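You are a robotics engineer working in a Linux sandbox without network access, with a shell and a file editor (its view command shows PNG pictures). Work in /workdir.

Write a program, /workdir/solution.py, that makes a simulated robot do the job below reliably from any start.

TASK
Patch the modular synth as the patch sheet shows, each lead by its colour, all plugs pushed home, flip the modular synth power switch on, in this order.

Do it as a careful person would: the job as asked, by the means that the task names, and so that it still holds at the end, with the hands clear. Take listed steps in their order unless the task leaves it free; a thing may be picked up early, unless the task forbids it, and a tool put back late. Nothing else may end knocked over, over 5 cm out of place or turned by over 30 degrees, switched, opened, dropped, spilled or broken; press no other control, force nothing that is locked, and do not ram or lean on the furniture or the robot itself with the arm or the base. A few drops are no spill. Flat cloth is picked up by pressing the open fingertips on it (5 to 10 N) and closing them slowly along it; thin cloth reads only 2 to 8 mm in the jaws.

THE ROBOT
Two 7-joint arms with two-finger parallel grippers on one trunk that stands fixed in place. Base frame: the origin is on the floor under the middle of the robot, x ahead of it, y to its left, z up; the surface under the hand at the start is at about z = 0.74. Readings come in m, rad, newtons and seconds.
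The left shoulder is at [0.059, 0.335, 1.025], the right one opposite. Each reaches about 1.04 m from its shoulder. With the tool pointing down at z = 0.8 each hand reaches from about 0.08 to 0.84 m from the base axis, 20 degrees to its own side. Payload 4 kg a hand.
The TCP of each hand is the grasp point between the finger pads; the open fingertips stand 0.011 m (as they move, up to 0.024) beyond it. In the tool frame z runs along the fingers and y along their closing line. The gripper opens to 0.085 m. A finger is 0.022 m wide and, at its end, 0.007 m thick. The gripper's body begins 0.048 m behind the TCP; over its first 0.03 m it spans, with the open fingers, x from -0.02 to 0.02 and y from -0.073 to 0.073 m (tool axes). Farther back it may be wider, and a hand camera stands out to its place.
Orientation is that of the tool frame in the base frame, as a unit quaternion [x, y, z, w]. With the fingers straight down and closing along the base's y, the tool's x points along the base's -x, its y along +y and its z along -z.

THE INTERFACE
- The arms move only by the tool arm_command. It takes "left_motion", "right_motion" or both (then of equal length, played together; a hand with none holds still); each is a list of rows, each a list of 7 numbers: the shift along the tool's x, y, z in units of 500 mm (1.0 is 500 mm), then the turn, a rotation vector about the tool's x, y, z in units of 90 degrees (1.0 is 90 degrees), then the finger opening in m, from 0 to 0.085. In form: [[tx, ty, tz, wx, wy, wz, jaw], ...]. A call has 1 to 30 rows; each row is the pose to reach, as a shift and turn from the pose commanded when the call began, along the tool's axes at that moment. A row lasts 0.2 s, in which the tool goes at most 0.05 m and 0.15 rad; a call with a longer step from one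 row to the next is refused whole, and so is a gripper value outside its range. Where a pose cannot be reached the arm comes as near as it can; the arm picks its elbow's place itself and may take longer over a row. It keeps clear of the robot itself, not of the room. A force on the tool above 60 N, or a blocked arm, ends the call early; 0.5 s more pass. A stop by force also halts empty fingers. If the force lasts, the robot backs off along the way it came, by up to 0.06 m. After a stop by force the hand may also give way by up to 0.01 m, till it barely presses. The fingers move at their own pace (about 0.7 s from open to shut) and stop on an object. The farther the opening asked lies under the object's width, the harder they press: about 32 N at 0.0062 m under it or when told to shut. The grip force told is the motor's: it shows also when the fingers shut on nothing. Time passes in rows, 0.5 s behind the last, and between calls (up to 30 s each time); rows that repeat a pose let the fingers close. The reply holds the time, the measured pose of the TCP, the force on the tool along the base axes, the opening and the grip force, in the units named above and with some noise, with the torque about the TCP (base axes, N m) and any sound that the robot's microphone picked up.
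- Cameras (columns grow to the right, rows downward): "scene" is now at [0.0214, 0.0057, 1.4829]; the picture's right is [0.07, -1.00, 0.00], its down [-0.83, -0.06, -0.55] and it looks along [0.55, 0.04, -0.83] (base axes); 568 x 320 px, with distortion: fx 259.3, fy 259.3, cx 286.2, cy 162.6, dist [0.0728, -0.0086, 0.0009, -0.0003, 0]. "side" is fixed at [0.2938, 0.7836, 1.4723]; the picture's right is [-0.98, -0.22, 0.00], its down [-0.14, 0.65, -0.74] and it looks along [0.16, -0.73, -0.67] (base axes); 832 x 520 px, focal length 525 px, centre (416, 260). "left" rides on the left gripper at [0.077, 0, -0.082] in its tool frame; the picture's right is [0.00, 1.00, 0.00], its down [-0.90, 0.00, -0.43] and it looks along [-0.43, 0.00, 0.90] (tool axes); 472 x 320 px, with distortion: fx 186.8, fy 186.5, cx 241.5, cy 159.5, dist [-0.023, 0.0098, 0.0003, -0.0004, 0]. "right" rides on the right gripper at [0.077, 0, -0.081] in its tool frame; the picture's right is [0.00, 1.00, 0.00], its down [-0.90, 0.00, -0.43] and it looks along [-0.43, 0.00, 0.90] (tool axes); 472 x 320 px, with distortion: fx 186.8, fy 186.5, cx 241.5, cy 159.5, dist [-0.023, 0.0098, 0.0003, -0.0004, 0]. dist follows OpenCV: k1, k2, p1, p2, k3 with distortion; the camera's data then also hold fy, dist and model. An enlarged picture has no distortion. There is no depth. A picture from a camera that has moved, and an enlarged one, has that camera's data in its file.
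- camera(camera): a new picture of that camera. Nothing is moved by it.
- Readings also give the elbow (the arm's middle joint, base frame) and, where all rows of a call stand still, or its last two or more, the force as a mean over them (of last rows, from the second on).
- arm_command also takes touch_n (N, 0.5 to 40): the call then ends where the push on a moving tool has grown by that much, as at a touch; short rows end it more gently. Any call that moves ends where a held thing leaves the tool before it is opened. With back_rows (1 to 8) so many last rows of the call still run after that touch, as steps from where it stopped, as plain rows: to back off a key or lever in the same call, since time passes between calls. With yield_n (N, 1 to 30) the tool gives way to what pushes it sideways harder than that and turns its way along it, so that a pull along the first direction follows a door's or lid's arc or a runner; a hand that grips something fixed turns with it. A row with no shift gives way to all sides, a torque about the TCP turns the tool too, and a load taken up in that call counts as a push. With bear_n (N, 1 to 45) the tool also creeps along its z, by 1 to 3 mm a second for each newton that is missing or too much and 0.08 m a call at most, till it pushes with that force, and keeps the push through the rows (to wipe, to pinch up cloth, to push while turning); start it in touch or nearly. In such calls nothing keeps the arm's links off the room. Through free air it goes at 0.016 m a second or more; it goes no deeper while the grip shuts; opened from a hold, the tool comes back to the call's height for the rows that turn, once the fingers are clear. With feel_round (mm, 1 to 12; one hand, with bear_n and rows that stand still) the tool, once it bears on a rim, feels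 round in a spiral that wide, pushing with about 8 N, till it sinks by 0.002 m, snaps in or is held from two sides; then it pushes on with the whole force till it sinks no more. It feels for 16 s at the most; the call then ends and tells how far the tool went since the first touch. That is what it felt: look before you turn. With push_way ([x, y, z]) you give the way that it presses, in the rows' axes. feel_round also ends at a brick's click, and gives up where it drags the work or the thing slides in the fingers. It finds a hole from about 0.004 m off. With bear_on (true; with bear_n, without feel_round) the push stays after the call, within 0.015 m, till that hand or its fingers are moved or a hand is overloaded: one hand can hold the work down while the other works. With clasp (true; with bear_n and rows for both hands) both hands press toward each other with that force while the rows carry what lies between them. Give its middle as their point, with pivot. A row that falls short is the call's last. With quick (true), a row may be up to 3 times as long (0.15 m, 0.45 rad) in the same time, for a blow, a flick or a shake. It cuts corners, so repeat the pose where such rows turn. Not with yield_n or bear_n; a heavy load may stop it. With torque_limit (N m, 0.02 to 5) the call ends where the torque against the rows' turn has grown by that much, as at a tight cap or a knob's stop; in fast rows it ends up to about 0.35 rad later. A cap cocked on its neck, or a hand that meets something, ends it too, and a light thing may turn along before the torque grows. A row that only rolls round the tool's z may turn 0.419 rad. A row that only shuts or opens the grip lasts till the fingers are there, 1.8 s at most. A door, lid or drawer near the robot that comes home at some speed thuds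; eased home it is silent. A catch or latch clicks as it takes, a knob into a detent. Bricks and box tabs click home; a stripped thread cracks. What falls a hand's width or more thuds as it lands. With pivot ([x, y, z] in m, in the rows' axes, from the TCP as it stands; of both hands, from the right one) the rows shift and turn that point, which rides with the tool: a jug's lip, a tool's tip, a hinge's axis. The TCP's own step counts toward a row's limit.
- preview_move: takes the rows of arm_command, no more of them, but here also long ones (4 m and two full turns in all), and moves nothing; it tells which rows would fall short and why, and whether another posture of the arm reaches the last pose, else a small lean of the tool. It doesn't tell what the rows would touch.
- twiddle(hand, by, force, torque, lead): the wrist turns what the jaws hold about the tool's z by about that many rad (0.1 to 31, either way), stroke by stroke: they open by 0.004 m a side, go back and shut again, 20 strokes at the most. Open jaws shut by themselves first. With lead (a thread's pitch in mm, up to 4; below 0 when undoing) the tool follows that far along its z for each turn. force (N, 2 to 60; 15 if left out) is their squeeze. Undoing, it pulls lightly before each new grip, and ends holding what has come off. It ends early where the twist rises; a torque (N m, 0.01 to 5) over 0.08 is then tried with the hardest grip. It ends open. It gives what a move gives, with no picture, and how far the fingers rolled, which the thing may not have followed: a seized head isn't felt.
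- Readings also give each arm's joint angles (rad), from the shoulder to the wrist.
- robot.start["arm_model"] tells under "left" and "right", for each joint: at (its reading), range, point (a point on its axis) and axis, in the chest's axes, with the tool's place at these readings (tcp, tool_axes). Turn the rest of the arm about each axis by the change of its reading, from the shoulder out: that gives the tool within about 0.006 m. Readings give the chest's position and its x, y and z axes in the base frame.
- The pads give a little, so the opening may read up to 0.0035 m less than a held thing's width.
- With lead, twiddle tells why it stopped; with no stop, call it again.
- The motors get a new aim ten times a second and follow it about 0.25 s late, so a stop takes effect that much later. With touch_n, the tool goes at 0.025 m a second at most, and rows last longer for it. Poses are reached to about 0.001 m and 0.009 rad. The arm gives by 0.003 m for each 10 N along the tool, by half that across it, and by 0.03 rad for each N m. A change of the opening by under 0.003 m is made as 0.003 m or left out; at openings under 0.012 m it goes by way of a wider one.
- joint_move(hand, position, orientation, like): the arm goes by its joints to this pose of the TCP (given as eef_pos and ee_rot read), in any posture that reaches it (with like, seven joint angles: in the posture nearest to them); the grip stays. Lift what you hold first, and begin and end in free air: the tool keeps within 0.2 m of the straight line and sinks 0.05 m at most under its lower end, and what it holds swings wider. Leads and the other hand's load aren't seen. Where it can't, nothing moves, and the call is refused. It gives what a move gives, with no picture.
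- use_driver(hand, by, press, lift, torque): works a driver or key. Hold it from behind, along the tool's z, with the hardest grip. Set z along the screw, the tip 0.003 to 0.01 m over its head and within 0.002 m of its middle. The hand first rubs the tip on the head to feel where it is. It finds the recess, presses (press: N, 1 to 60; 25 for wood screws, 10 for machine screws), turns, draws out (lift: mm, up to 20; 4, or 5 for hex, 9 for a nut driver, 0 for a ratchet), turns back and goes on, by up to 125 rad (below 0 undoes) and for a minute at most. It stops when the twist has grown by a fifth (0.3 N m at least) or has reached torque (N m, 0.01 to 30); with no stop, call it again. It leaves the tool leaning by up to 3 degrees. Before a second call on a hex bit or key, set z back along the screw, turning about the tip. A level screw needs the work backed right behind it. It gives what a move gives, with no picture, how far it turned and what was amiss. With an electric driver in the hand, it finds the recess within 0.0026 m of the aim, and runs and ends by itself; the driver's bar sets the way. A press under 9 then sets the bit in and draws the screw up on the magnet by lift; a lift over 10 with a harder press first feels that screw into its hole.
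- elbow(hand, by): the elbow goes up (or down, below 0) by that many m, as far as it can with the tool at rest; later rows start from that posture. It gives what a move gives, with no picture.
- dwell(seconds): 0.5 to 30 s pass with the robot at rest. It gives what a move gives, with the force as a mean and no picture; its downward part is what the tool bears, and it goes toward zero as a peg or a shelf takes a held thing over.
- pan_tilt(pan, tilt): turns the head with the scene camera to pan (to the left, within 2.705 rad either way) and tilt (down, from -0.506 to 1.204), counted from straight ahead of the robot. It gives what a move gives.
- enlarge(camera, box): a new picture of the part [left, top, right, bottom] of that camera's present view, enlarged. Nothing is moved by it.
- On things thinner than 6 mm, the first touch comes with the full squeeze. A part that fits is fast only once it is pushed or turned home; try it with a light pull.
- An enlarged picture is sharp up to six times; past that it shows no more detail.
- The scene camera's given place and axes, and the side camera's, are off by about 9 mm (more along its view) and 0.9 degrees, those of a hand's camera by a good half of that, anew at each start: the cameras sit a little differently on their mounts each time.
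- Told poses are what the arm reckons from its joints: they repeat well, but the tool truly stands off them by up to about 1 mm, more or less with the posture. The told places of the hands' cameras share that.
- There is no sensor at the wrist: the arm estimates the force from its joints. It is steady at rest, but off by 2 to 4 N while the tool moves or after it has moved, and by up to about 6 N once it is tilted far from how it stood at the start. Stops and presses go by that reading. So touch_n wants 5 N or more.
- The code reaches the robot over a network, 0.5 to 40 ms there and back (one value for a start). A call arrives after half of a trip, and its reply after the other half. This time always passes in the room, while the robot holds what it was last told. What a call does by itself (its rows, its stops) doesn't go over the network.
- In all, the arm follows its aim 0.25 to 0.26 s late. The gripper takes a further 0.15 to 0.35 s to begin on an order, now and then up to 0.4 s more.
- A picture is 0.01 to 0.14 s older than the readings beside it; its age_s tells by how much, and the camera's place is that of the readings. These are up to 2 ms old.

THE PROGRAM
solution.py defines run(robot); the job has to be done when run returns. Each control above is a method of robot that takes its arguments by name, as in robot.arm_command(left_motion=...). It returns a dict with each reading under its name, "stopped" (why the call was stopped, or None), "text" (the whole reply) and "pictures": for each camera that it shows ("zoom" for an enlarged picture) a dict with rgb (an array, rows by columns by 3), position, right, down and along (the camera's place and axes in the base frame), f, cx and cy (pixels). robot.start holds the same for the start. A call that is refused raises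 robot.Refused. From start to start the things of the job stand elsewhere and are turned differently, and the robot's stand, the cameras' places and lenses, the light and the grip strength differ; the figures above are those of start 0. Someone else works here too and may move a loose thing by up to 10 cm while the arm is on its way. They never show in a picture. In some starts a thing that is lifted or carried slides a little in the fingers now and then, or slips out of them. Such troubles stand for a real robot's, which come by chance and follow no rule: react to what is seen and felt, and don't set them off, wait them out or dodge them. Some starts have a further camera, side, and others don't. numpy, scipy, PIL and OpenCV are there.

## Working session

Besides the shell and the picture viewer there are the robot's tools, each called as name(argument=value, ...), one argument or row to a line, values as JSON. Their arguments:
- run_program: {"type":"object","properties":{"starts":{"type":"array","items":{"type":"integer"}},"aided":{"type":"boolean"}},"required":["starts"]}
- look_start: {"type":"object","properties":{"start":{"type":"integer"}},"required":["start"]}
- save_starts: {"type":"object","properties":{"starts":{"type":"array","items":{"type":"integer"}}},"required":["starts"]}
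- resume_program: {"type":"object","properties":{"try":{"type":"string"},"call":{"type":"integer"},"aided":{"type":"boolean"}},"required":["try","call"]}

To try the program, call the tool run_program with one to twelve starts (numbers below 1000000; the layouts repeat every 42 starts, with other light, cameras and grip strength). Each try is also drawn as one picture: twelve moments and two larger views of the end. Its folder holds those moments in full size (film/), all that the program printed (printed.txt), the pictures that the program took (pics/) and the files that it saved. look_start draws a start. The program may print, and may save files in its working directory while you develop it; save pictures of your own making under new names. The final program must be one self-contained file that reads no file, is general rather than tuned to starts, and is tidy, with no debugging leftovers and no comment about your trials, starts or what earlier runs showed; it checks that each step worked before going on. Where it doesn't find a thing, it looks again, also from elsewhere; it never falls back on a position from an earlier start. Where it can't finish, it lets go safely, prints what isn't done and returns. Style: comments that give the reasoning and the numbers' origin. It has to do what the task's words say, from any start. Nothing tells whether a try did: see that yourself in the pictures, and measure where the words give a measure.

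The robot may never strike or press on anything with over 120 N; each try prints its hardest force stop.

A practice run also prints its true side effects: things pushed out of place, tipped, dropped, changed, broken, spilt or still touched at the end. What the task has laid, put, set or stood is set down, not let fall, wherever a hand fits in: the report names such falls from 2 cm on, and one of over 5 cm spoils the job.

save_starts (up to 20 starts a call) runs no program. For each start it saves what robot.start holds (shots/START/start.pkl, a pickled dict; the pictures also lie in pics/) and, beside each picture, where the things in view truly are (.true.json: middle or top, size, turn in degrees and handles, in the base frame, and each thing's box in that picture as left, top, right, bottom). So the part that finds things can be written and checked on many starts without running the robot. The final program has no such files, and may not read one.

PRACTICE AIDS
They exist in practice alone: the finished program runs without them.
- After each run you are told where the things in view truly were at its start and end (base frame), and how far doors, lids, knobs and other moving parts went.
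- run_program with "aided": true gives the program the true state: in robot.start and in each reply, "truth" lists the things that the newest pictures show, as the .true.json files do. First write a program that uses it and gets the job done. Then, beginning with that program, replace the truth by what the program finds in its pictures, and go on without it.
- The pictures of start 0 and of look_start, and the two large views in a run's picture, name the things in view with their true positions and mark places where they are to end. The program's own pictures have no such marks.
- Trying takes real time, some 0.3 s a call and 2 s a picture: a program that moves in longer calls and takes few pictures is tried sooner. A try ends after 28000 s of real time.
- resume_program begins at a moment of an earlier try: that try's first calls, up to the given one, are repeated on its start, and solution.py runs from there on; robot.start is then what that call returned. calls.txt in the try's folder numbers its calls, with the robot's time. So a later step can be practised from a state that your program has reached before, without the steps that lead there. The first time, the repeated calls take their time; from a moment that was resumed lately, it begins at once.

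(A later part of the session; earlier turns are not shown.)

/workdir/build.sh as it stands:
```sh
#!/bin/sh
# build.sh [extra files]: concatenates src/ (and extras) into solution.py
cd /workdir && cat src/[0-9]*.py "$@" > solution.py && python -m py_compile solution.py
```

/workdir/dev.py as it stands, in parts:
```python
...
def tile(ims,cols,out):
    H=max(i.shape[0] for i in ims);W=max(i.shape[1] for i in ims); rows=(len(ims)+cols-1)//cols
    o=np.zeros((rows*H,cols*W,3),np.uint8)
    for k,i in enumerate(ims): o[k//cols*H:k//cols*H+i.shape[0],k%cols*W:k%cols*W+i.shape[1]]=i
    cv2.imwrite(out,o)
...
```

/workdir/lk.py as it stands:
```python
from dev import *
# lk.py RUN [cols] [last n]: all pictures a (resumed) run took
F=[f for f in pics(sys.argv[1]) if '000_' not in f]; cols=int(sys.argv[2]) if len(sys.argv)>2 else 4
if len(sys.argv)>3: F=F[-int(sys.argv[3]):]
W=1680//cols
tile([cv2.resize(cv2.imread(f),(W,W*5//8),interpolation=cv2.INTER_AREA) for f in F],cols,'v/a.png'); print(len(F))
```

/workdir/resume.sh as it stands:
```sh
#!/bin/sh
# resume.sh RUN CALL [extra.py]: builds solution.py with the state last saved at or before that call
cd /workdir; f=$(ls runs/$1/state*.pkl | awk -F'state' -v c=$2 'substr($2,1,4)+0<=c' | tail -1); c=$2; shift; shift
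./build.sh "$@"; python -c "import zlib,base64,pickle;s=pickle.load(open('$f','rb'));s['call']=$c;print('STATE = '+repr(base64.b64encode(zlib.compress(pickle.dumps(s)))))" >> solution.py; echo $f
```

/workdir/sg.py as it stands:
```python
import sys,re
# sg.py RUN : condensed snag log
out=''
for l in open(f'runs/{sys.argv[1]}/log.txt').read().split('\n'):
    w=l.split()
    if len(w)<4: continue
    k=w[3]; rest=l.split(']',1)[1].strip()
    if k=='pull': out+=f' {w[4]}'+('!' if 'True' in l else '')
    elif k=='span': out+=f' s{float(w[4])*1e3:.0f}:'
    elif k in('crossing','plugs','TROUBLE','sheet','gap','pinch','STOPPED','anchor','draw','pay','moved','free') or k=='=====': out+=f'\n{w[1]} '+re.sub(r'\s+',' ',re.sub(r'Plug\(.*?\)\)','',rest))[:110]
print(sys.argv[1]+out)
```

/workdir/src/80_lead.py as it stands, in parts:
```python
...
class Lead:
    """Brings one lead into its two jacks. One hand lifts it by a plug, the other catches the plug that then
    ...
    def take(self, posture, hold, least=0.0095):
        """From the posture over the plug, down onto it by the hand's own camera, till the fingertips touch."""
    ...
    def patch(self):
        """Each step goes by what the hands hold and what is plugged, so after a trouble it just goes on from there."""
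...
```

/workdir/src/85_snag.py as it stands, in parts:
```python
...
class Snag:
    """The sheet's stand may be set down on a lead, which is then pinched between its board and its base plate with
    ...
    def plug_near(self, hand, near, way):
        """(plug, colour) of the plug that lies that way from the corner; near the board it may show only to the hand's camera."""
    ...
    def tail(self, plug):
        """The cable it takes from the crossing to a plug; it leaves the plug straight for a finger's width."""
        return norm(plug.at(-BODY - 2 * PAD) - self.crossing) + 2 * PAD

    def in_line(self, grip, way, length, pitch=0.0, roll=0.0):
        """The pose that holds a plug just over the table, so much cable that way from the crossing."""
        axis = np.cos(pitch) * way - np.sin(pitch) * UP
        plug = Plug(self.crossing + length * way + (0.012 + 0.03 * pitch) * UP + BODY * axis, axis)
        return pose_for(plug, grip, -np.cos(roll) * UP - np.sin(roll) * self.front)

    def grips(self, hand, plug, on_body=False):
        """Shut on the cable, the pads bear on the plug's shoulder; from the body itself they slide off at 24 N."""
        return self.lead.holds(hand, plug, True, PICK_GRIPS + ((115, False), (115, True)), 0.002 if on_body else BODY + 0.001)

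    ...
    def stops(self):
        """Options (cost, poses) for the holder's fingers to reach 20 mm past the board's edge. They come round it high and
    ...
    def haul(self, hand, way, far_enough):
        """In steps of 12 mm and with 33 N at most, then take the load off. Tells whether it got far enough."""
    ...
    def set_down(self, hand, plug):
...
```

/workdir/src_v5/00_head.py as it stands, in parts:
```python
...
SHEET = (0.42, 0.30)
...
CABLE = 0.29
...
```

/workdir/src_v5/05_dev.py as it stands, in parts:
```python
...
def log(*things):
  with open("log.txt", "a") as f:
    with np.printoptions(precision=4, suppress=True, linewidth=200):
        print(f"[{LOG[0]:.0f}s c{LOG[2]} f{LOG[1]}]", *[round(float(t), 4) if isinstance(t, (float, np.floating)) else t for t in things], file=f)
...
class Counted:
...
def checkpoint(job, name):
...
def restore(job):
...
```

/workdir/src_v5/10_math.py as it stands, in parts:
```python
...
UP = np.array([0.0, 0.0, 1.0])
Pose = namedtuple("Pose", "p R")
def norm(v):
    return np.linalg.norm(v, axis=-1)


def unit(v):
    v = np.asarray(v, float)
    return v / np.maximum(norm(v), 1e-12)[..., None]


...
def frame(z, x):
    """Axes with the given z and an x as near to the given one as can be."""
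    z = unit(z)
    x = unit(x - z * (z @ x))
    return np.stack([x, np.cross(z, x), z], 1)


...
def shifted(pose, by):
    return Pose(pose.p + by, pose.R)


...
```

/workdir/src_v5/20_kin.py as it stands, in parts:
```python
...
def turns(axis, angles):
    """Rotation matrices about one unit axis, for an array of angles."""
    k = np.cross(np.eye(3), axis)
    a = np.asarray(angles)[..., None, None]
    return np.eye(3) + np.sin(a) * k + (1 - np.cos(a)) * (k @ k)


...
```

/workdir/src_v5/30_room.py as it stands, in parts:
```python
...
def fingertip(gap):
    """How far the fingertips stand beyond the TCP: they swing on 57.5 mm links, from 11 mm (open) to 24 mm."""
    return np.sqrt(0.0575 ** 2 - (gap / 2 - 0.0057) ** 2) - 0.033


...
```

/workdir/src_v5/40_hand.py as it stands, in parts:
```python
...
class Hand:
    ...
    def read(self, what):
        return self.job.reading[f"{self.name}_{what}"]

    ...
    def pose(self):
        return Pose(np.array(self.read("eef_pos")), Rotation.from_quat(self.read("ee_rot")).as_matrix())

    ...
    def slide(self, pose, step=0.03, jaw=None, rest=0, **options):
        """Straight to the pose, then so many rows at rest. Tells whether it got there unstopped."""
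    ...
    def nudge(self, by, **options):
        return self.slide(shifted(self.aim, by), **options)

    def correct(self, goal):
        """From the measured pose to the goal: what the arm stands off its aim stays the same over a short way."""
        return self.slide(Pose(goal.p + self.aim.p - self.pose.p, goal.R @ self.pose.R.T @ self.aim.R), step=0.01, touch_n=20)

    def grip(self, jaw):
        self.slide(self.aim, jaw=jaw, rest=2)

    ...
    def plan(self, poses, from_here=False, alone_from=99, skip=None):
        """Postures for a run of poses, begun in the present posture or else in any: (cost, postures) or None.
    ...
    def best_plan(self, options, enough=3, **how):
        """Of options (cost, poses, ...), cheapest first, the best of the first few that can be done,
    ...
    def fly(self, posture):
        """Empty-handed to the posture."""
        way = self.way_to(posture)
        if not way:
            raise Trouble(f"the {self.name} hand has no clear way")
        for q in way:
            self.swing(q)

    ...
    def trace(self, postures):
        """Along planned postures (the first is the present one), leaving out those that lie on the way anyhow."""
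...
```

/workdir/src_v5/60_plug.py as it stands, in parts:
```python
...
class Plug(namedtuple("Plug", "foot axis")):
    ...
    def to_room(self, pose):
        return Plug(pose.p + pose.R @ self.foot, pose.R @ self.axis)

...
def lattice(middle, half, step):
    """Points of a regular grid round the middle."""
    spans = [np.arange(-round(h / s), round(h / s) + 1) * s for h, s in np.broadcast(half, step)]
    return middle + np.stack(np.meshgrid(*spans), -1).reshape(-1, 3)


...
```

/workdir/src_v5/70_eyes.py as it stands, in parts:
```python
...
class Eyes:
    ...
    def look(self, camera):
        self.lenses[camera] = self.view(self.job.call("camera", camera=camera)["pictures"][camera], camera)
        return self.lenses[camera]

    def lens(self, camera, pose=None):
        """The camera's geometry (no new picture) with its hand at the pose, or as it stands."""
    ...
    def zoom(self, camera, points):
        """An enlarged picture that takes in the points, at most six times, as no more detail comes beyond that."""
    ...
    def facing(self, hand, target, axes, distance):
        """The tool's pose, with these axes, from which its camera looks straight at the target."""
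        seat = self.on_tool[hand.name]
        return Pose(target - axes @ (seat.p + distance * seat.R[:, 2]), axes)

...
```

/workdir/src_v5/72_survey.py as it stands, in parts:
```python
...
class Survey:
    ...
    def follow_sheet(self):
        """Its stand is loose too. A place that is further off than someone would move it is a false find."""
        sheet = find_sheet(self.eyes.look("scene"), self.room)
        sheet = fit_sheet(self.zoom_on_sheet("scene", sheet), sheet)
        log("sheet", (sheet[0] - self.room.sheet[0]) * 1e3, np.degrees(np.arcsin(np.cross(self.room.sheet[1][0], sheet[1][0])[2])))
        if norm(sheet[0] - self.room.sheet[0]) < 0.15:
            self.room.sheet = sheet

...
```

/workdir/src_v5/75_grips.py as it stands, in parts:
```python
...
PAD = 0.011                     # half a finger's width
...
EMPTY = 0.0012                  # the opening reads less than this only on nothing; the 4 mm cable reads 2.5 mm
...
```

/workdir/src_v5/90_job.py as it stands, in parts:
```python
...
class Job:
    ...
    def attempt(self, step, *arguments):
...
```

resume_program(
  try="040_start8",
  call=38,
)

```text
start 8: the program ran to its end; ended at 356 s after 197 calls; force stops 0; side effects: none; picture: runs/046_start8/film.png
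truly, at the start (base frame, m): yellow patch lead middle [0.335, 0.236, 0.743]; yellow plug middle [0.344, 0.409, 0.746], turned -8.0 degrees; yellow plug middle [0.326, 0.062, 0.746], turned -8.0 degrees; blue patch lead middle [0.331, -0.187, 0.743]; blue plug middle [0.329, -0.013, 0.746], turned -4.0 degrees; blue plug middle [0.333, -0.361, 0.746], turned -3.0 degrees; green patch lead middle [0.377, 0.213, 0.743]; green plug middle [0.391, 0.386, 0.746], turned -9.0 degrees; green plug middle [0.363, 0.039, 0.746], turned -8.0 degrees; red patch lead middle [0.389, -0.222, 0.743]; red plug middle [0.381, -0.048, 0.746], turned -1.0 degrees; red plug middle [0.398, -0.396, 0.746], turned -1.0 degrees; purple patch lead middle [0.631, 0.24, 0.743]; purple plug middle [0.625, 0.414, 0.746], turned -1.0 degrees; purple plug middle [0.639, 0.066, 0.746], turned -2.0 degrees; orange patch lead middle [0.687, -0.224, 0.743]
truly, at the end (base frame, m): yellow patch lead middle [0.335, 0.236, 0.743]; yellow plug middle [0.344, 0.409, 0.746], turned -8.0 degrees; yellow plug middle [0.326, 0.062, 0.746], turned -8.0 degrees; blue patch lead middle [0.331, -0.187, 0.743]; blue plug middle [0.329, -0.013, 0.746], turned -4.0 degrees; blue plug middle [0.333, -0.361, 0.746], turned -3.0 degrees; green patch lead middle [0.377, 0.213, 0.743]; green plug middle [0.391, 0.386, 0.746], turned -9.0 degrees; green plug middle [0.363, 0.039, 0.746], turned -8.0 degrees; red patch lead middle [0.389, -0.222, 0.743]; red plug middle [0.381, -0.048, 0.746], turned -1.0 degrees; red plug middle [0.398, -0.396, 0.746], turned -1.0 degrees; purple patch lead middle [0.631, 0.24, 0.743]; purple plug middle [0.625, 0.414, 0.746], turned -1.0 degrees; purple plug middle [0.639, 0.066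, 0.746], turned -2.0 degrees; orange patch lead middle [0.687, -0.224, 0.743]
```

```bash
cd /workdir && python sg.py 046_start8; grep pull runs/046_start8/log.txt | head -20; ls runs/046_start8/pics | tr '\n' ' '
```

```text
046_start8
c42 sheet [ 0.0028 -0.0125 -0.0011] 0.0045
c43 crossing ['pink'] 0.0181
c45 plugs pink 0.1922 0.1121
c45 anchor 1.9343 [ 0. 0.0002 -1. ] 0 0.022 [ 0.5604 0.1222 -0.8192] -0.0126
c45 draw 5.0956 [-0. -0.0002 -1. ] -0.3 0.0286 [ 0.0734 -0.4162 -0.9063] [-0.1738 0.9848 -0. ]
c56 gap 0.0021 23.7
c60 sheet [ 0.6977 1.5382 -0.0233] -0.3351
c60 moved [ 1.3507 -2.2375]
c71 gap 0.0111 29.3 s178: 1.5 s178: 7.7 s184: 10.3 s187: 15.3 s188: 19.2 s188: 24.6 s190: 28.6 s193: 32.7 s195: 37.6
c116 sheet [-7.6467 -6.6968 -0.0597] -2.8679
c117 crossing ['pink'] 0.002
c119 plugs pink 0.1602 0.0455
c119 anchor 7.0684 [-0. 0. -1.] -0.55 0.0341 [ 0.5664 0.0907 -0.8192] 0.0504
c119 draw 0.9219 [ 0. -0.0002 -1. ] 0 0.022 [ 0.0501 -0.4196 -0.9063] [-0.1185 0.993 -0. ]
c119 pay 0.0654 6.1499 [ 0.2633 0.1342 -0.9553] 0 0.022 [-0.3568 -0.9342 0. ]
c129 gap 0.0015 28.9
c136 pinch 0.0033 [2.3 4. 6.7] [-0.0161 -0.9542 -0.2986] 0.5 -0.1 0.5 -1.1 -0.7 3.3 8.6!
c160 sheet [ 1.1964 -4.7838 0.0938] 0.9772
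c161 crossing ['pink'] 0.0036
c163 plugs pink 0.155 0.0979
c163 anchor 1.3675 [ 0.0002 0.0005 -1. ] 0 0.022 [ 0.5647 0.1003 -0.8192] -0.0066
c163 draw 0.8404 [ 0. -0.0002 -1. ] 0 0.022 [ 0.0572 -0.4187 -0.9063] [-0.1354 0.9908 -0. ]
c172 gap 0.0111 28.7
c176 sheet [-0.011 -0.0039 0.0041] -0.0007
c176 moved [-0.0019 0.0089]
c185 gap 0.0117 28.8 s161: 0.6 s172: 0.9 s183: 1.5 s191: 3.2 s193: 8.9 s201: 9.4 s212: 9.1 s216: 14.6 s218: 17.6 s220: 22.6 s226: 25.1 s228: 30.6 s231: 34.6
c234 sheet [-2.1752 3.7591 -0.0469] -4.4817
c235 crossing ['red', 'pink'] 0.002
c235 free True
[138s c82 f0] pull 1.5 0.0021 [0.4172 1.4443 3.8   ] False
[139s c83 f0] pull 7.7 0.0021 [4.7375 0.6049 3.9   ] False
[141s c84 f0] pull 10.3 0.0021 [8.5318 1.1083 2.8   ] False
[143s c85 f0] pull 15.3 0.0021 [12.0668  1.3613  3.    ] False
[144s c86 f0] pull 19.2 0.0021 [17.403   1.4263  2.8   ] False
[146s c87 f0] pull 24.6 0.0021 [21.1797  0.9101  2.8   ] False
[148s c88 f0] pull 28.6 0.0021 [26.4947  0.8773  3.1   ] False
[150s c89 f0] pull 32.7 0.0021 [30.2464  1.1854  2.8   ] False
[151s c90 f0] pull 37.6 0.0021 [34.206   1.0387  3.2   ] False
[220s c137 f0] pull 0.5 0.0015 [ 3.5862 -2.9033  6.6   ] False
[222s c138 f0] pull -0.1 0.0015 [ 1.8562 -2.3226  6.8   ] False
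[224s c139 f0] pull 0.5 0.0015 [ 1.9115 -3.2429  6.2   ] False
[226s c140 f0] pull -1.1 0.0015 [ 1.6232 -1.8802  6.    ] False
[227s c141 f0] pull -0.7 0.0015 [ 1.165  -2.2119  6.9   ] False
[229s c142 f0] pull 3.3 0.0015 [ 0.8491 -1.655   6.5   ] False
[231s c143 f0] pull 8.6 0.0015 [-3.0413 -0.0196  8.2   ] True
[300s c196 f0] pull 0.6 0.0111 [-2.1577  2.7192  2.4   ] False
[302s c197 f0] pull 0.9 0.0111 [-2.1752  2.6208  2.5   ] False
[303s c198 f0] pull 1.5 0.0111 [-2.1752  2.6208  2.5   ] False
[305s c199 f0] pull 3.2 0.0111 [-0.414   2.8158  2.3   ] False
051_zoom.json 051_zoom.png 054_scene.json 054_scene.png 055_zoom.json 055_zoom.png 056_zoom.json 056_zoom.png 057_zoom.json 057_zoom.png 058_zoom.json 058_zoom.png 065_zoom.json 065_zoom.png 067_zoom.json 067_zoom.png 076_scene.json 076_scene.png 077_zoom.json 077_zoom.png 083_zoom.json 083_zoom.png 085_zoom.json 085_zoom.png 101_zoom.json 101_zoom.png 102_right.json 102_right.png 114_zoom.json 114_zoom.png 115_right.json 115_right.png 138_zoom.json 138_zoom.png 141_scene.json 141_scene.png 142_zoom.json 142_zoom.png 143_zoom.json 143_zoom.png 144_zoom.json 144_zoom.png 145_zoom.json 145_zoom.png 149_zoom.json 149_zoom.png 151_zoom.json 151_zoom.png 173_zoom.json 173_zoom.png 174_left.json 174_left.png 190_scene.json 190_scene.png 191_zoom.json 191_zoom.png 192_zoom.json 192_zoom.png 193_zoom.json 193_zoom.png 194_zoom.json 194_zoom.png 197_zoom.json 197_zoom.png 199_zoom.json 199_zoom.png 207_scene.json 207_scene.png 208_zoom.json 208_zoom.png 211_zoom.json 211_zoom.png 213_zoom.json 213_zoom.png 227_zoom.json 227_zoom.png 228_right.json 228_right.png 243_zoom.json 243_zoom.png 244_right.json 244_right.png 266_zoom.json 266_zoom.png 269_scene.json 269_scene.png 270_zoom.json 270_zoom.png 271_zoom.json 271_zoom.png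 
```

```bash
cd /workdir && cat > pk.py <<'EOF'
from dev import *
# pk.py RUN cols n1 n2 ...: montage of the numbered pictures
F=[glob.glob(f'/workdir/runs/{sys.argv[1]}/pics/{int(n):03d}_*.png')[0] for n in sys.argv[3:]]; cols=int(sys.argv[2]); W=1680//cols
tile([cv2.resize(cv2.imread(f),(W,W*5//8),interpolation=cv2.INTER_AREA) for f in F],cols,'v/a.png')
EOF
python pk.py 046_start8 3 83 85 101 114 115 138 243 266 271
```

```text
(no output)
```

View /workdir/v/a.png

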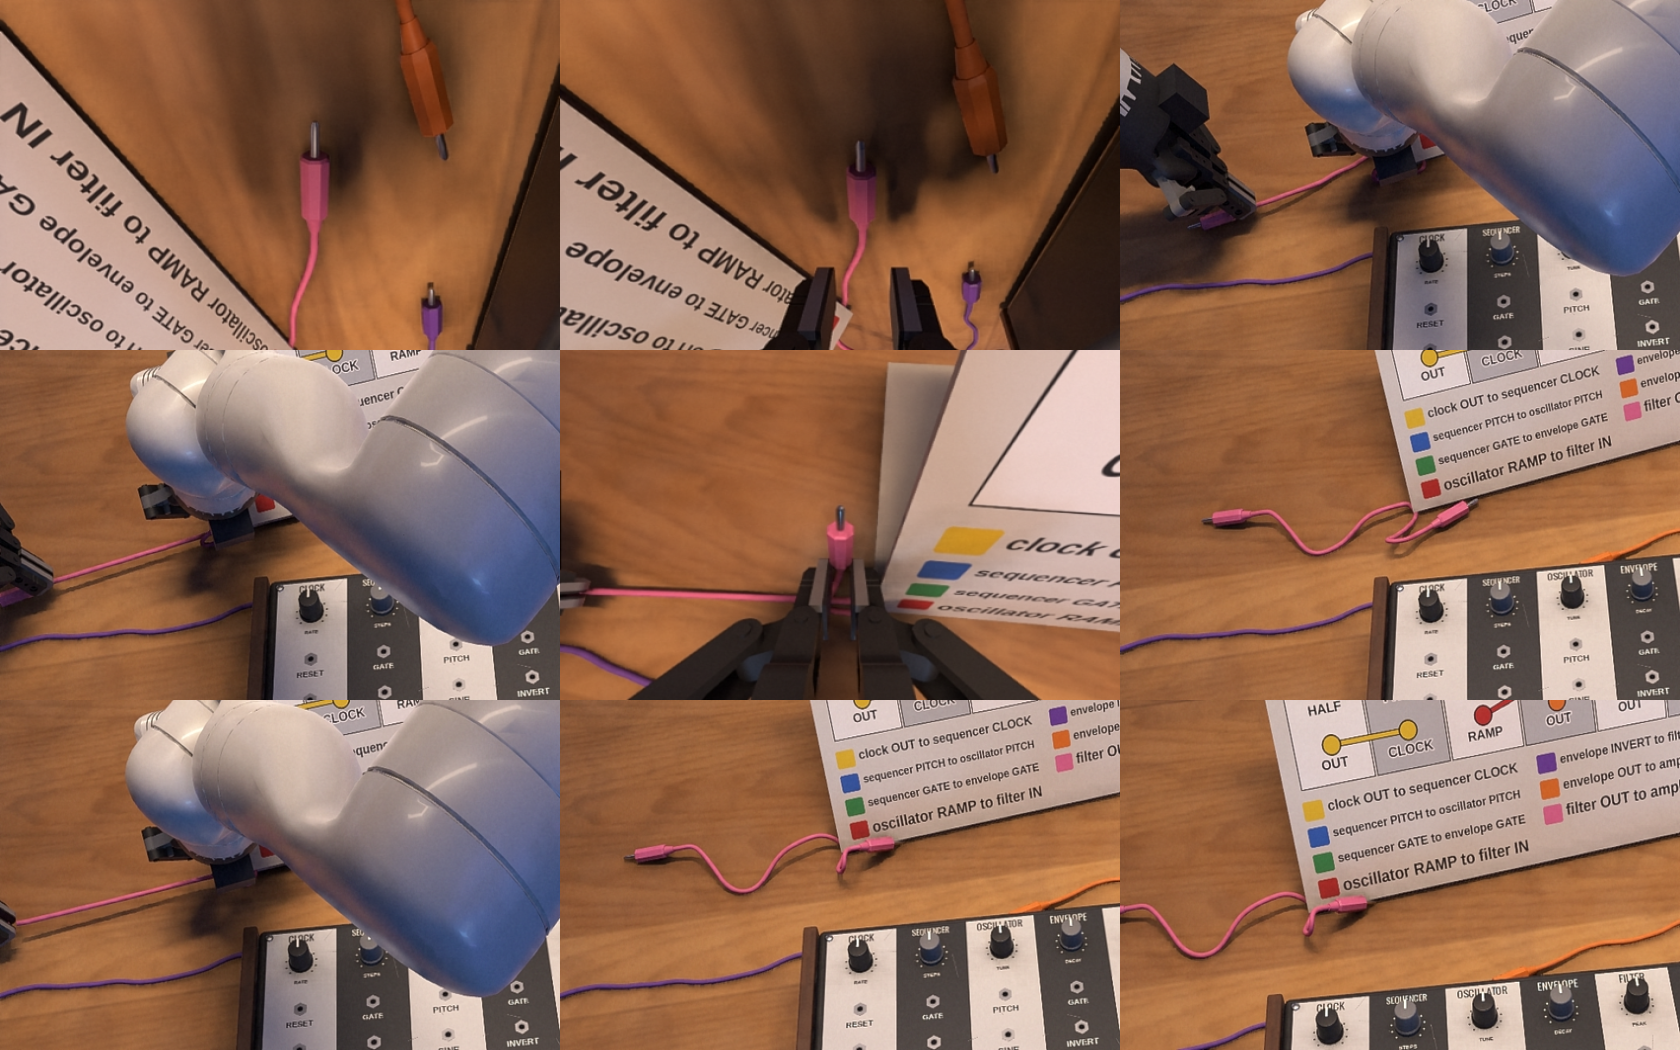

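```bash
cd /workdir && tail -3 runs/046_start8/calls.txt; cat > x17.py <<'EOF'
def run(robot):
    robot = Counted(robot); job = Job(robot); restore(job)
    L, R = job.hands["left"], job.hands["right"]
    for h in (L, R): h.aim, h.jaw, h.held = h.pose, h.gap, None
    job.survey.follow_sheet()
    foot, axes = job.room.sheet
    out, front = -axes[0], unit(axes[2] * [1, 1, 0])
    corner = foot + SHEET[0] / 2 * out
    L.grip(0.085)
    seat = job.eyes.on_tool["left"]
    for az, el in ((0, 20), (35, 25), (-30, 30), (70, 35), (0, 50)):
        az, el = np.radians([az, el])
        d = -(np.cos(el) * (np.cos(az) * out + np.sin(az) * front) + np.sin(el) * UP)
        poses = []
        for dist in (0.16, 0.19, 0.23):
            for roll in (np.pi, np.pi / 2, -np.pi / 2, 2.3, -2.3, 0):
                down = turns(d, roll) @ unit(-UP - (-UP @ d) * d)
                Rc = np.array([np.cross(down, d), down, d]).T
                poses.append(job.eyes.facing(L, corner, Rc @ seat.R.T, dist))
        if job.attempt(L.fly_to, poses):
            job.eyes.look("left")
            job.eyes.zoom("left", lattice(corner, (0.01, 0.01, 0.01), 0.01))
            log("seen", az, el, norm(job.eyes.lens("left").p - corner))
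EOF
./resume.sh 046_start8 235 x17.py
```

```text
233 355.6 s camera
234 355.8 s enlarge
235 355.8 s enlarge
runs/046_start8/state0193_held.pkl
```

resume_program(
  try="046_start8",
  call=235,
)

```text
start 8: the program ran to its end; ended at 390 s after 22 calls; force stops 0; side effects: none; picture: runs/047_start8/film.png
truly, at the start (base frame, m): yellow patch lead middle [0.335, 0.236, 0.743]; yellow plug middle [0.344, 0.409, 0.746], turned -8.0 degrees; yellow plug middle [0.326, 0.062, 0.746], turned -8.0 degrees; blue patch lead middle [0.331, -0.187, 0.743]; blue plug middle [0.329, -0.013, 0.746], turned -4.0 degrees; blue plug middle [0.333, -0.361, 0.746], turned -3.0 degrees; green patch lead middle [0.377, 0.213, 0.743]; green plug middle [0.391, 0.386, 0.746], turned -9.0 degrees; green plug middle [0.363, 0.039, 0.746], turned -8.0 degrees; red patch lead middle [0.389, -0.222, 0.743]; red plug middle [0.381, -0.048, 0.746], turned -1.0 degrees; red plug middle [0.398, -0.396, 0.746], turned -1.0 degrees; purple patch lead middle [0.631, 0.24, 0.743]; purple plug middle [0.625, 0.414, 0.746], turned -1.0 degrees; purple plug middle [0.639, 0.066, 0.746], turned -2.0 degrees; orange patch lead middle [0.687, -0.224, 0.743]
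truly, at the end (base frame, m): yellow patch lead middle [0.335, 0.236, 0.743]; yellow plug middle [0.344, 0.409, 0.746], turned -8.0 degrees; yellow plug middle [0.326, 0.062, 0.746], turned -8.0 degrees; blue patch lead middle [0.331, -0.187, 0.743]; blue plug middle [0.329, -0.013, 0.746], turned -4.0 degrees; blue plug middle [0.333, -0.361, 0.746], turned -3.0 degrees; green patch lead middle [0.377, 0.213, 0.743]; green plug middle [0.391, 0.386, 0.746], turned -9.0 degrees; green plug middle [0.363, 0.039, 0.746], turned -8.0 degrees; red patch lead middle [0.389, -0.222, 0.743]; red plug middle [0.381, -0.048, 0.746], turned -1.0 degrees; red plug middle [0.398, -0.396, 0.746], turned -1.0 degrees; purple patch lead middle [0.631, 0.24, 0.743]; purple plug middle [0.625, 0.414, 0.746], turned -1.0 degrees; purple plug middle [0.639, 0.066, 0.746], turned -2.0 degrees; orange patch lead middle [0.687, -0.224, 0.743]
```

```bash
cd /workdir && cat runs/047_start8/log.txt; python lk.py 047_start8 3 9
```

```text
[356s c237 f0] sheet [-2.1757  3.7445 -0.0439] -4.4731
[360s c241 f0] seen 0.0 0.3491 0.1504
[363s c244 f0] seen 0.6109 0.4363 0.1516
[371s c248 f0] seen -0.5236 0.5236 0.1513
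[378s c252 f0] seen 1.2217 0.6109 0.1506
[390s c257 f0] seen 0.0 0.8727 0.1508
9
```

View /workdir/v/a.png

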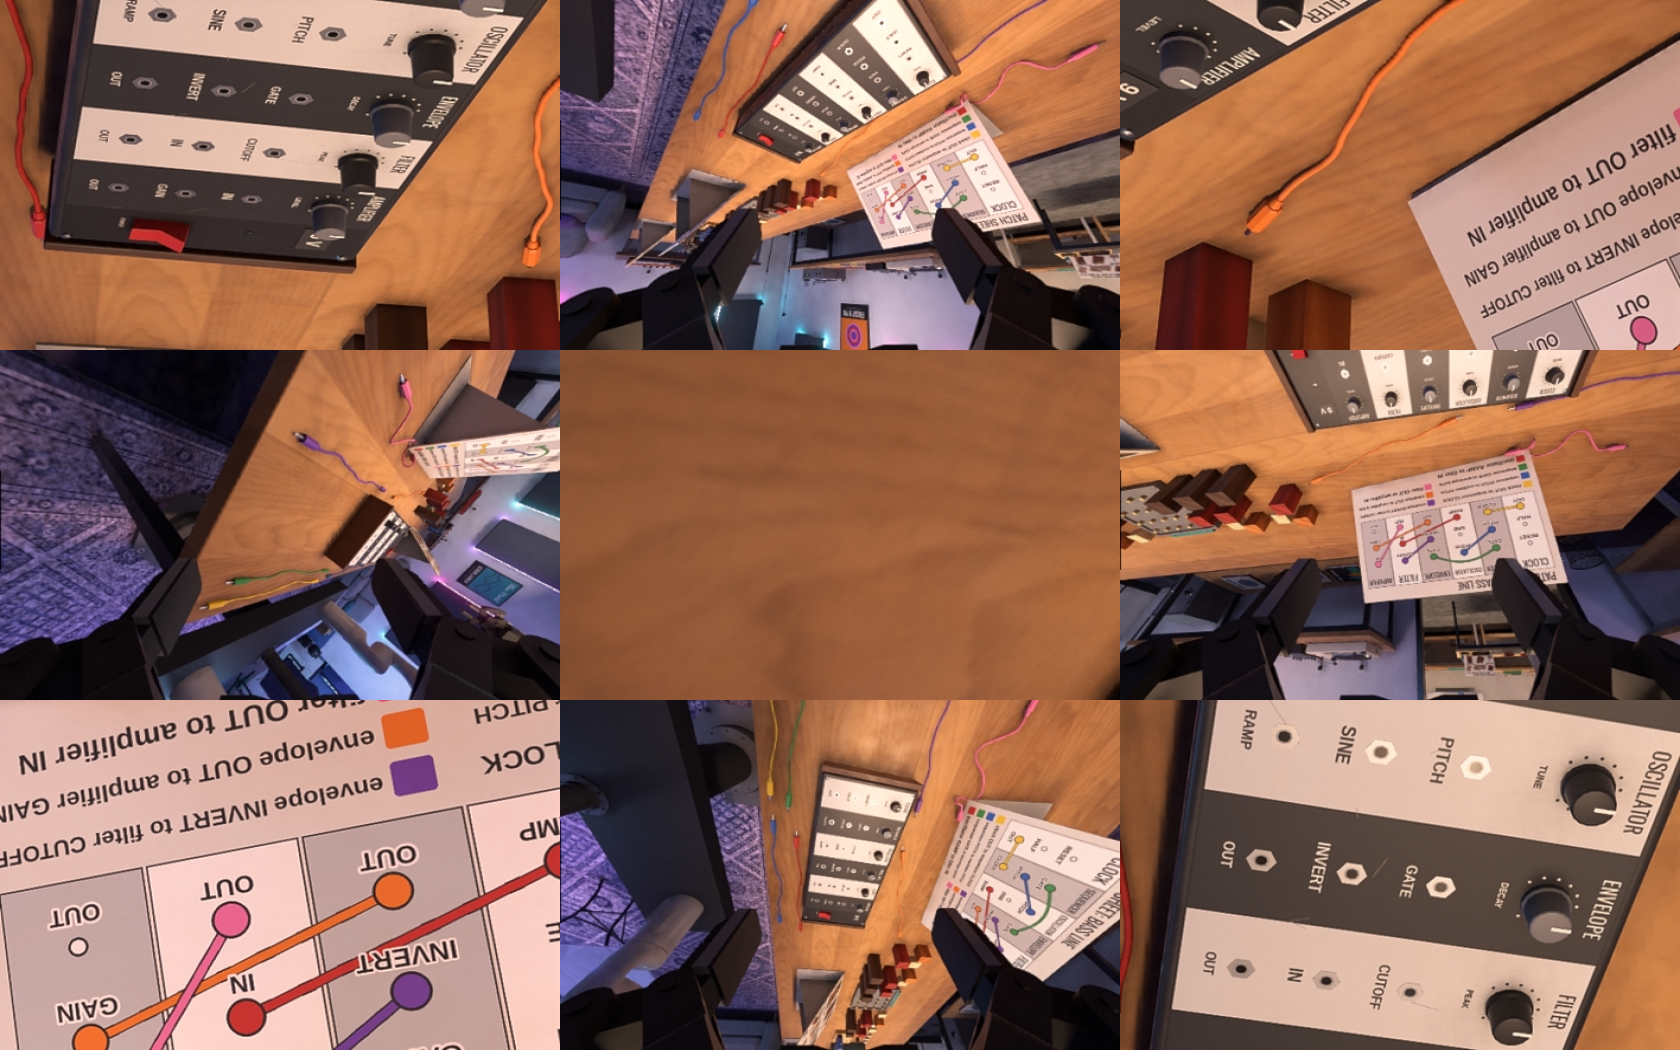

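```bash
cd /workdir && python - <<'EOF'
s=open('x17.py').read()
s=s.replace('''    job.survey.follow_sheet()
''','''    for h in (L, R):
        t = job.eyes.look(h.name).told
        job.eyes.on_tool[h.name] = Pose((t.p - h.pose.p) @ h.pose.R, h.pose.R.T @ t.R)
    job.survey.follow_sheet()
''').replace('''            job.eyes.look("left")
''','')
open('x17.py','w').write(s)
EOF
./resume.sh 046_start8 235 x17.py
```

```text
runs/046_start8/state0193_held.pkl
```

resume_program(
  try="046_start8",
  call=235,
)

```text
start 8: the program ran to its end; ended at 394 s after 25 calls; force stops 0; side effects: none; picture: runs/048_start8/film.png
truly, at the start (base frame, m): yellow patch lead middle [0.335, 0.236, 0.743]; yellow plug middle [0.344, 0.409, 0.746], turned -8.0 degrees; yellow plug middle [0.326, 0.062, 0.746], turned -8.0 degrees; blue patch lead middle [0.331, -0.187, 0.743]; blue plug middle [0.329, -0.013, 0.746], turned -4.0 degrees; blue plug middle [0.333, -0.361, 0.746], turned -3.0 degrees; green patch lead middle [0.377, 0.213, 0.743]; green plug middle [0.391, 0.386, 0.746], turned -9.0 degrees; green plug middle [0.363, 0.039, 0.746], turned -8.0 degrees; red patch lead middle [0.389, -0.222, 0.743]; red plug middle [0.381, -0.048, 0.746], turned -1.0 degrees; red plug middle [0.398, -0.396, 0.746], turned -1.0 degrees; purple patch lead middle [0.631, 0.24, 0.743]; purple plug middle [0.625, 0.414, 0.746], turned -1.0 degrees; purple plug middle [0.639, 0.066, 0.746], turned -2.0 degrees; orange patch lead middle [0.687, -0.224, 0.743]
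truly, at the end (base frame, m): yellow patch lead middle [0.335, 0.236, 0.743]; yellow plug middle [0.344, 0.409, 0.746], turned -8.0 degrees; yellow plug middle [0.326, 0.062, 0.746], turned -8.0 degrees; blue patch lead middle [0.331, -0.187, 0.743]; blue plug middle [0.329, -0.013, 0.746], turned -4.0 degrees; blue plug middle [0.333, -0.361, 0.746], turned -3.0 degrees; green patch lead middle [0.377, 0.213, 0.743]; green plug middle [0.391, 0.386, 0.746], turned -9.0 degrees; green plug middle [0.363, 0.039, 0.746], turned -8.0 degrees; red patch lead middle [0.389, -0.222, 0.743]; red plug middle [0.381, -0.048, 0.746], turned -1.0 degrees; red plug middle [0.398, -0.396, 0.746], turned -1.0 degrees; purple patch lead middle [0.631, 0.24, 0.743]; purple plug middle [0.625, 0.414, 0.746], turned -1.0 degrees; purple plug middle [0.639, 0.066, 0.746], turned -2.0 degrees; orange patch lead middle [0.687, -0.224, 0.743]
```

```bash
cd /workdir && cat runs/048_start8/log.txt; python lk.py 048_start8 3 5
```

```text
[356s c239 f0] sheet [-2.18    3.7433 -0.0424] -4.4722
[362s c242 f0] seen 0.0 0.3491 0.1498
[366s c245 f0] seen 0.6109 0.4363 0.1493
[370s c248 f0] seen -0.5236 0.5236 0.1488
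[384s c254 f0] seen 1.2217 0.6109 0.1499
[394s c260 f0] seen 0.0 0.8727 0.1499
5
```

View /workdir/v/a.png

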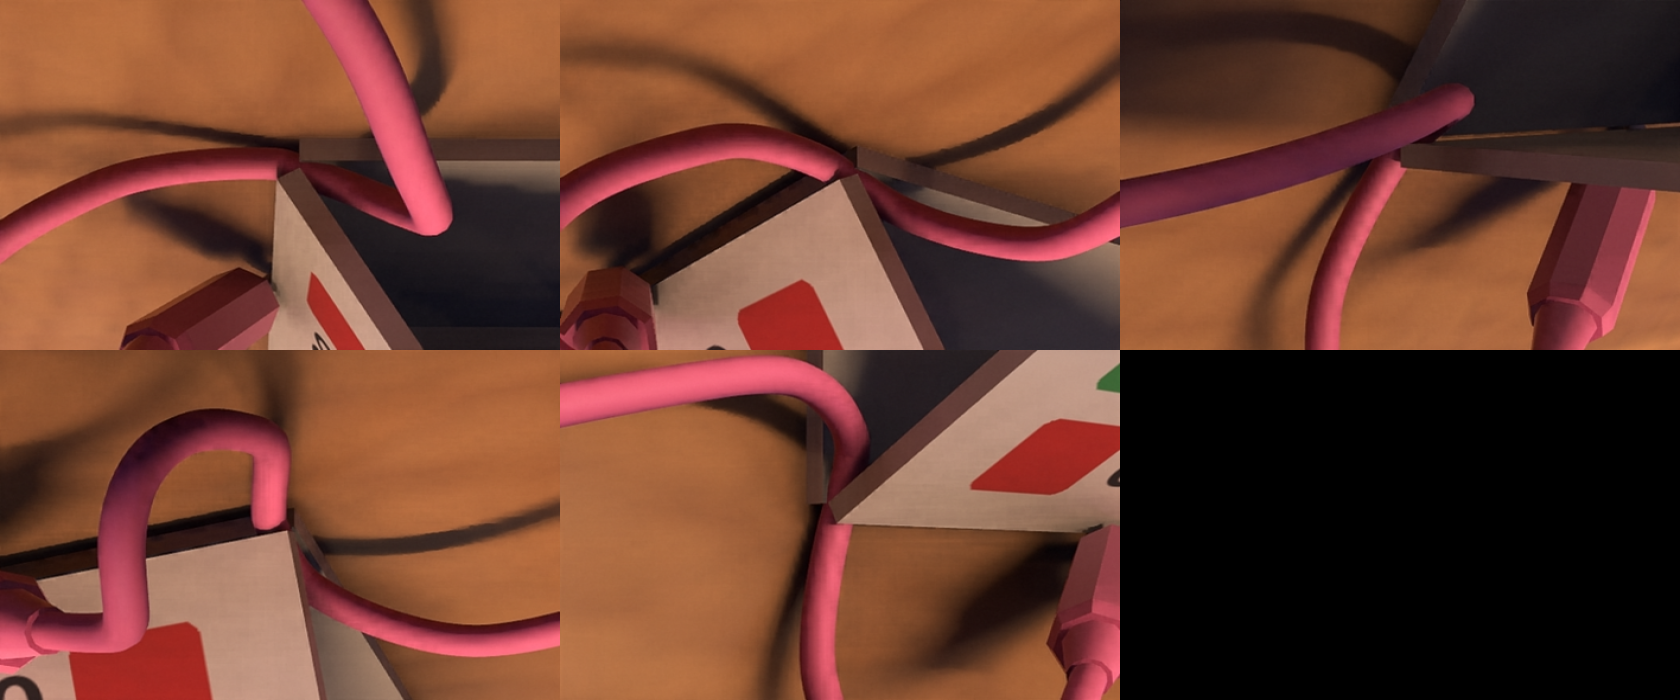

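```bash
cd /workdir && sed -n 150,163p runs/046_start8/calls.txt | tr '\n' ';'; cat > xcommon.py <<'EOF'
def begin(robot):
    robot = Counted(robot); job = Job(robot); restore(job)
    for h in job.hands.values():
        h.aim, h.jaw, h.held = h.pose, (h.gap if h.gap > 0.015 else 0), None
        t = job.eyes.look(h.name).told
        job.eyes.on_tool[h.name] = Pose((t.p - h.pose.p) @ h.pose.R, h.pose.R.T @ t.R)
    return job, job.hands["left"], job.hands["right"]
EOF
cat > x18.py <<'EOF'
def run(robot):
    job, L, R = begin(robot)
    job.survey.follow_sheet(); job.survey.follow_sheet()
    S = Snag(job); job.room.berth = 0
    S.crossing = S.corner - 0.003 * S.out
    S.colours = ["pink"]; S.lead = Lead(job, "pink", job.patch["pink"])
    outer = S.plug_near(L, S.corner + 0.1 * S.out, 1)[0]
    inner = S.plug_near(R, S.corner + 0.08 * S.front, -1)[0]
    def scene(): job.eyes.zoom("scene", lattice(S.corner + 0.04 * S.out, (0.1, 0.16, 0.02), 0.02))
    def relay(plug, way, length):
        options = []
        for cost, come, hold in S.grips(L, plug, True):
            pose = S.in_line(hold.grip, way, length)
            options.append((cost, come + [shifted(come[1], 0.015 * UP), pose], hold))
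        _, post, (_, poses, hold) = L.best_plan(options, skip="sheet")
        S.lead.take(post[0], hold, EMPTY)
        L.nudge(0.015 * UP)
        L.trace(L.plan([poses[3]], from_here=True, skip="sheet")[1])
        S.set_down(L, L.held.to_room(L.pose))
        scene()
    relay(outer, unit(S.out - 0.04 * S.front), CABLE - S.tail(inner) - 0.01)
    reach = S.tail(inner) - 0.012
    relay(inner, unit(S.out + 0.1 * S.front), reach)
    checkpoint(job, "laid")
    options = []
    for pitch, side in itertools.product((0.3, 0.45, 0.15), (1, -1)):
        ahead = -np.cos(pitch) * UP - np.sin(pitch) * S.out
        axes = frame(ahead, side * S.front)
        axes = np.array([np.cross(side * S.front, ahead), side * S.front, ahead]).T
        pose = Pose(S.corner + (reach - 0.025) * S.out - (fingertip(0.04) + PAD * np.tan(pitch)) * ahead, axes)
        options.append((len(options), [shifted(pose, 0.08 * UP), shifted(pose, 0.008 * UP)], pose))
    _, post, (_, poses, pose) = L.best_plan(options, skip="sheet")
    L.grip(0.04); L.fly(post[0]); L.slide(poses[1]); job.eyes.look("left")
    L.slide(shifted(pose, -0.008 * UP), touch_n=6)
    L.nudge(0.0025 * UP); L.grip(0)
    log("both", L.gap, L.force); job.eyes.look("left")
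    L.nudge(0.001 * UP)
    stop = min(S.stops(), key=lambda o: o[0])[1]
    planned = R.plan(stop[:2], skip="sheet", alone_from=0)
    R.fly(planned[1][0]); R.grip(0); R.trace(planned[1])
    for pose in stop[2:]: R.correct(pose)
    checkpoint(job, "both")
    job.eyes.look("right"); scene()
    p0 = L.pose.p
    S.haul(L, S.out, lambda: (L.pose.p - p0) @ S.out > 0.07)
EOF
cat xcommon.py x18.py > xx.py; ./resume.sh 046_start8 158 xx.py
```

```text
150 241.7 s joint_move;151 243.7 s joint_move;152 244.7 s joint_move;153 246.4 s arm_command;154 247.9 s arm_command;155 250.3 s joint_move;156 253.1 s joint_move;157 254.6 s arm_command;158 255.7 s arm_command;159 255.8 s camera;160 256.0 s enlarge;161 256.0 s enlarge;162 256.2 s enlarge;163 256.7 s enlarge;runs/046_start8/state0079_held.pkl
```

resume_program(
  try="046_start8",
  call=158,
)

```text
start 8: the program crashed; ended at 349 s after 69 calls; force stops 0; side effects: ms pink b is still touched; picture: runs/049_start8/film.png
truly, at the start (base frame, m): yellow patch lead middle [0.335, 0.236, 0.743]; yellow plug middle [0.344, 0.409, 0.746], turned -8.0 degrees; yellow plug middle [0.326, 0.062, 0.746], turned -8.0 degrees; blue patch lead middle [0.331, -0.187, 0.743]; blue plug middle [0.329, -0.013, 0.746], turned -4.0 degrees; blue plug middle [0.333, -0.361, 0.746], turned -3.0 degrees; green patch lead middle [0.377, 0.213, 0.743]; green plug middle [0.391, 0.386, 0.746], turned -9.0 degrees; green plug middle [0.363, 0.039, 0.746], turned -8.0 degrees; red patch lead middle [0.389, -0.222, 0.743]; red plug middle [0.381, -0.048, 0.746], turned -1.0 degrees; red plug middle [0.398, -0.396, 0.746], turned -1.0 degrees; purple patch lead middle [0.631, 0.24, 0.743]; purple plug middle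 [0.625, 0.414, 0.746], turned -1.0 degrees; purple plug middle [0.639, 0.066, 0.746], turned -2.0 degrees; orange patch lead middle [0.687, -0.224, 0.743]
truly, at the end (base frame, m): yellow patch lead middle [0.335, 0.236, 0.743]; yellow plug middle [0.344, 0.409, 0.746], turned -8.0 degrees; yellow plug middle [0.326, 0.062, 0.746], turned -8.0 degrees; blue patch lead middle [0.331, -0.187, 0.743]; blue plug middle [0.329, -0.013, 0.746], turned -4.0 degrees; blue plug middle [0.333, -0.361, 0.746], turned -3.0 degrees; green patch lead middle [0.377, 0.213, 0.743]; green plug middle [0.391, 0.386, 0.746], turned -9.0 degrees; green plug middle [0.363, 0.039, 0.746], turned -8.0 degrees; red patch lead middle [0.389, -0.222, 0.743]; red plug middle [0.381, -0.048, 0.746], turned -1.0 degrees; red plug middle [0.398, -0.396, 0.746], turned -1.0 degrees; purple patch lead middle [0.631, 0.24, 0.743]; purple plug middle [0.625, 0.414, 0.746], turned -1.0 degrees; purple plug middle [0.639, 0.066, 0.746], turned -2.0 degrees; orange patch lead middle [0.687, -0.224, 0.743]
~~~~~~^^
Refused: it found no way there; nothing moved

During handling of the above exception, another exception occurred:

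Traceback (most recent call last):
  File "solution.py", line 507, in joint_step
    reply = self.job.call("joint_move", hand=self.name, position=p.tolist(),
  File "solution.py", line 2246, in call
    raise Trouble(f"{control} was refused ({refusal})")
<run_path>.Trouble: joint_move was refused (it found no way there; nothing moved)

During handling of the above exception, another exception occurred:

Traceback (most recent call last):
  File "solution.py", line 2244, in call
    reply = getattr(self.robot, control)(**arguments)
  File "solution.py", line 83, in f
    out = getattr(s.r, name)(**k)
Refused: it found no way there; nothing moved

During handling of the above exception, another exception occurred:

Traceback (most recent call last):
  File "solution.py", line 2450, in run
    R.fly(planned[1][0]); R.grip(0); R.trace(planned[1])
    ~~~~~^^^^^^^^^^^^^^^
  File "solution.py", line 590, in fly
    self.swing(q)
    ~~~~~~~~~~^^^
  File "solution.py", line 502, in swing
    self.joint_step(begin + (q - begin) * k / pieces)
    ~~~~~~~~~~~~~~~^^^^^^^^^^^^^^^^^^^^^^^^^^^^^^^^^^
  File "solution.py", line 513, in joint_step
    return self.joint_step(q, halvings - 1)
           ~~~~~~~~~~~~~~~^^^^^^^^^^^^^^^^^
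  File "solution.py", line 513, in joint_step
    return self.joint_step(q, halvings - 1)
           ~~~~~~~~~~~~~~~^^^^^^^^^^^^^^^^^
  File "solution.py", line 507, in joint_step
    reply = self.job.call("joint_move", hand=self.name, position=p.tolist(),
  File "solution.py", line 2246, in call
    raise Trouble(f"{control} was refused ({refusal})")
<run_path>.Trouble: joint_move was refused (it found no way there; nothing moved)
```

```bash
cd /workdir
cat runs/049_start8/log.txt | cut -c1-160; tail -12 runs/049_start8/calls.txt | tr '\n' ';'; ls runs/049_start8/*.pkl; python lk.py 049_start8 3 6
```

```text
[256s c162 f0] sheet [ -6.4514 -11.4754   0.0346] -1.8951
[256s c164 f0] sheet [-0.0064  0.0089  0.0034] 0.0001
[256s c165 f0] snag {'yellow': 0.0, 'green': 0.0, 'blue': 0.0, 'red': 0.37, 'purple': 0.0, 'orange': 0.0, 'pink': 1.0}
[256s c165 f0] crossing ['pink'] 0.0036
[263s c170 f0] lying [(0.9021859686357718, array([ 0.0001, -0.0014, -0.    ]), array([ 0.1885,  0.9821, -0.0015]), [36])]
[265s c172 f0] lying [(0.781436966989326, array([-0.0005, -0.0005, -0.    ]), array([ 0.2104,  0.9776, -0.0017]), [36])]
[267s c174 f0] touch [ 0.0003  0.0001 -0.0006] True [1.5 0.9 1.1]
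[269s c176 f0] gap 0.0111 28.9
[294s c190 f0] lying [(0.894709786368423, array([-0.    ,  0.0034, -0.    ]), array([-0.2414, -0.9704, -0.0005]), [38])]
[296s c192 f0] lying [(0.8975712323442383, array([0.0006, 0.001 , 0.    ]), array([-0.2349, -0.972 , -0.0004]), [35])]
[298s c194 f0] touch [ 0.0005 -0.0001 -0.0005] True [0.3 0.6 0.1]
[301s c196 f0] gap 0.012 29.3
[342s c219 f0] both 0.0108 [-1.1  0.9  1.3]
213 335.7 s joint_move;214 337.1 s joint_move;215 338.3 s arm_command;216 338.3 s camera;217 339.5 s arm_command;218 340.3 s arm_command;219 341.8 s arm_command;220 341.8 s camera;221 342.6 s arm_command;222 346.5 s joint_move;223 348.2 s joint_move;224 349.4 s joint_move;runs/049_start8/state0209_laid.pkl
6
```

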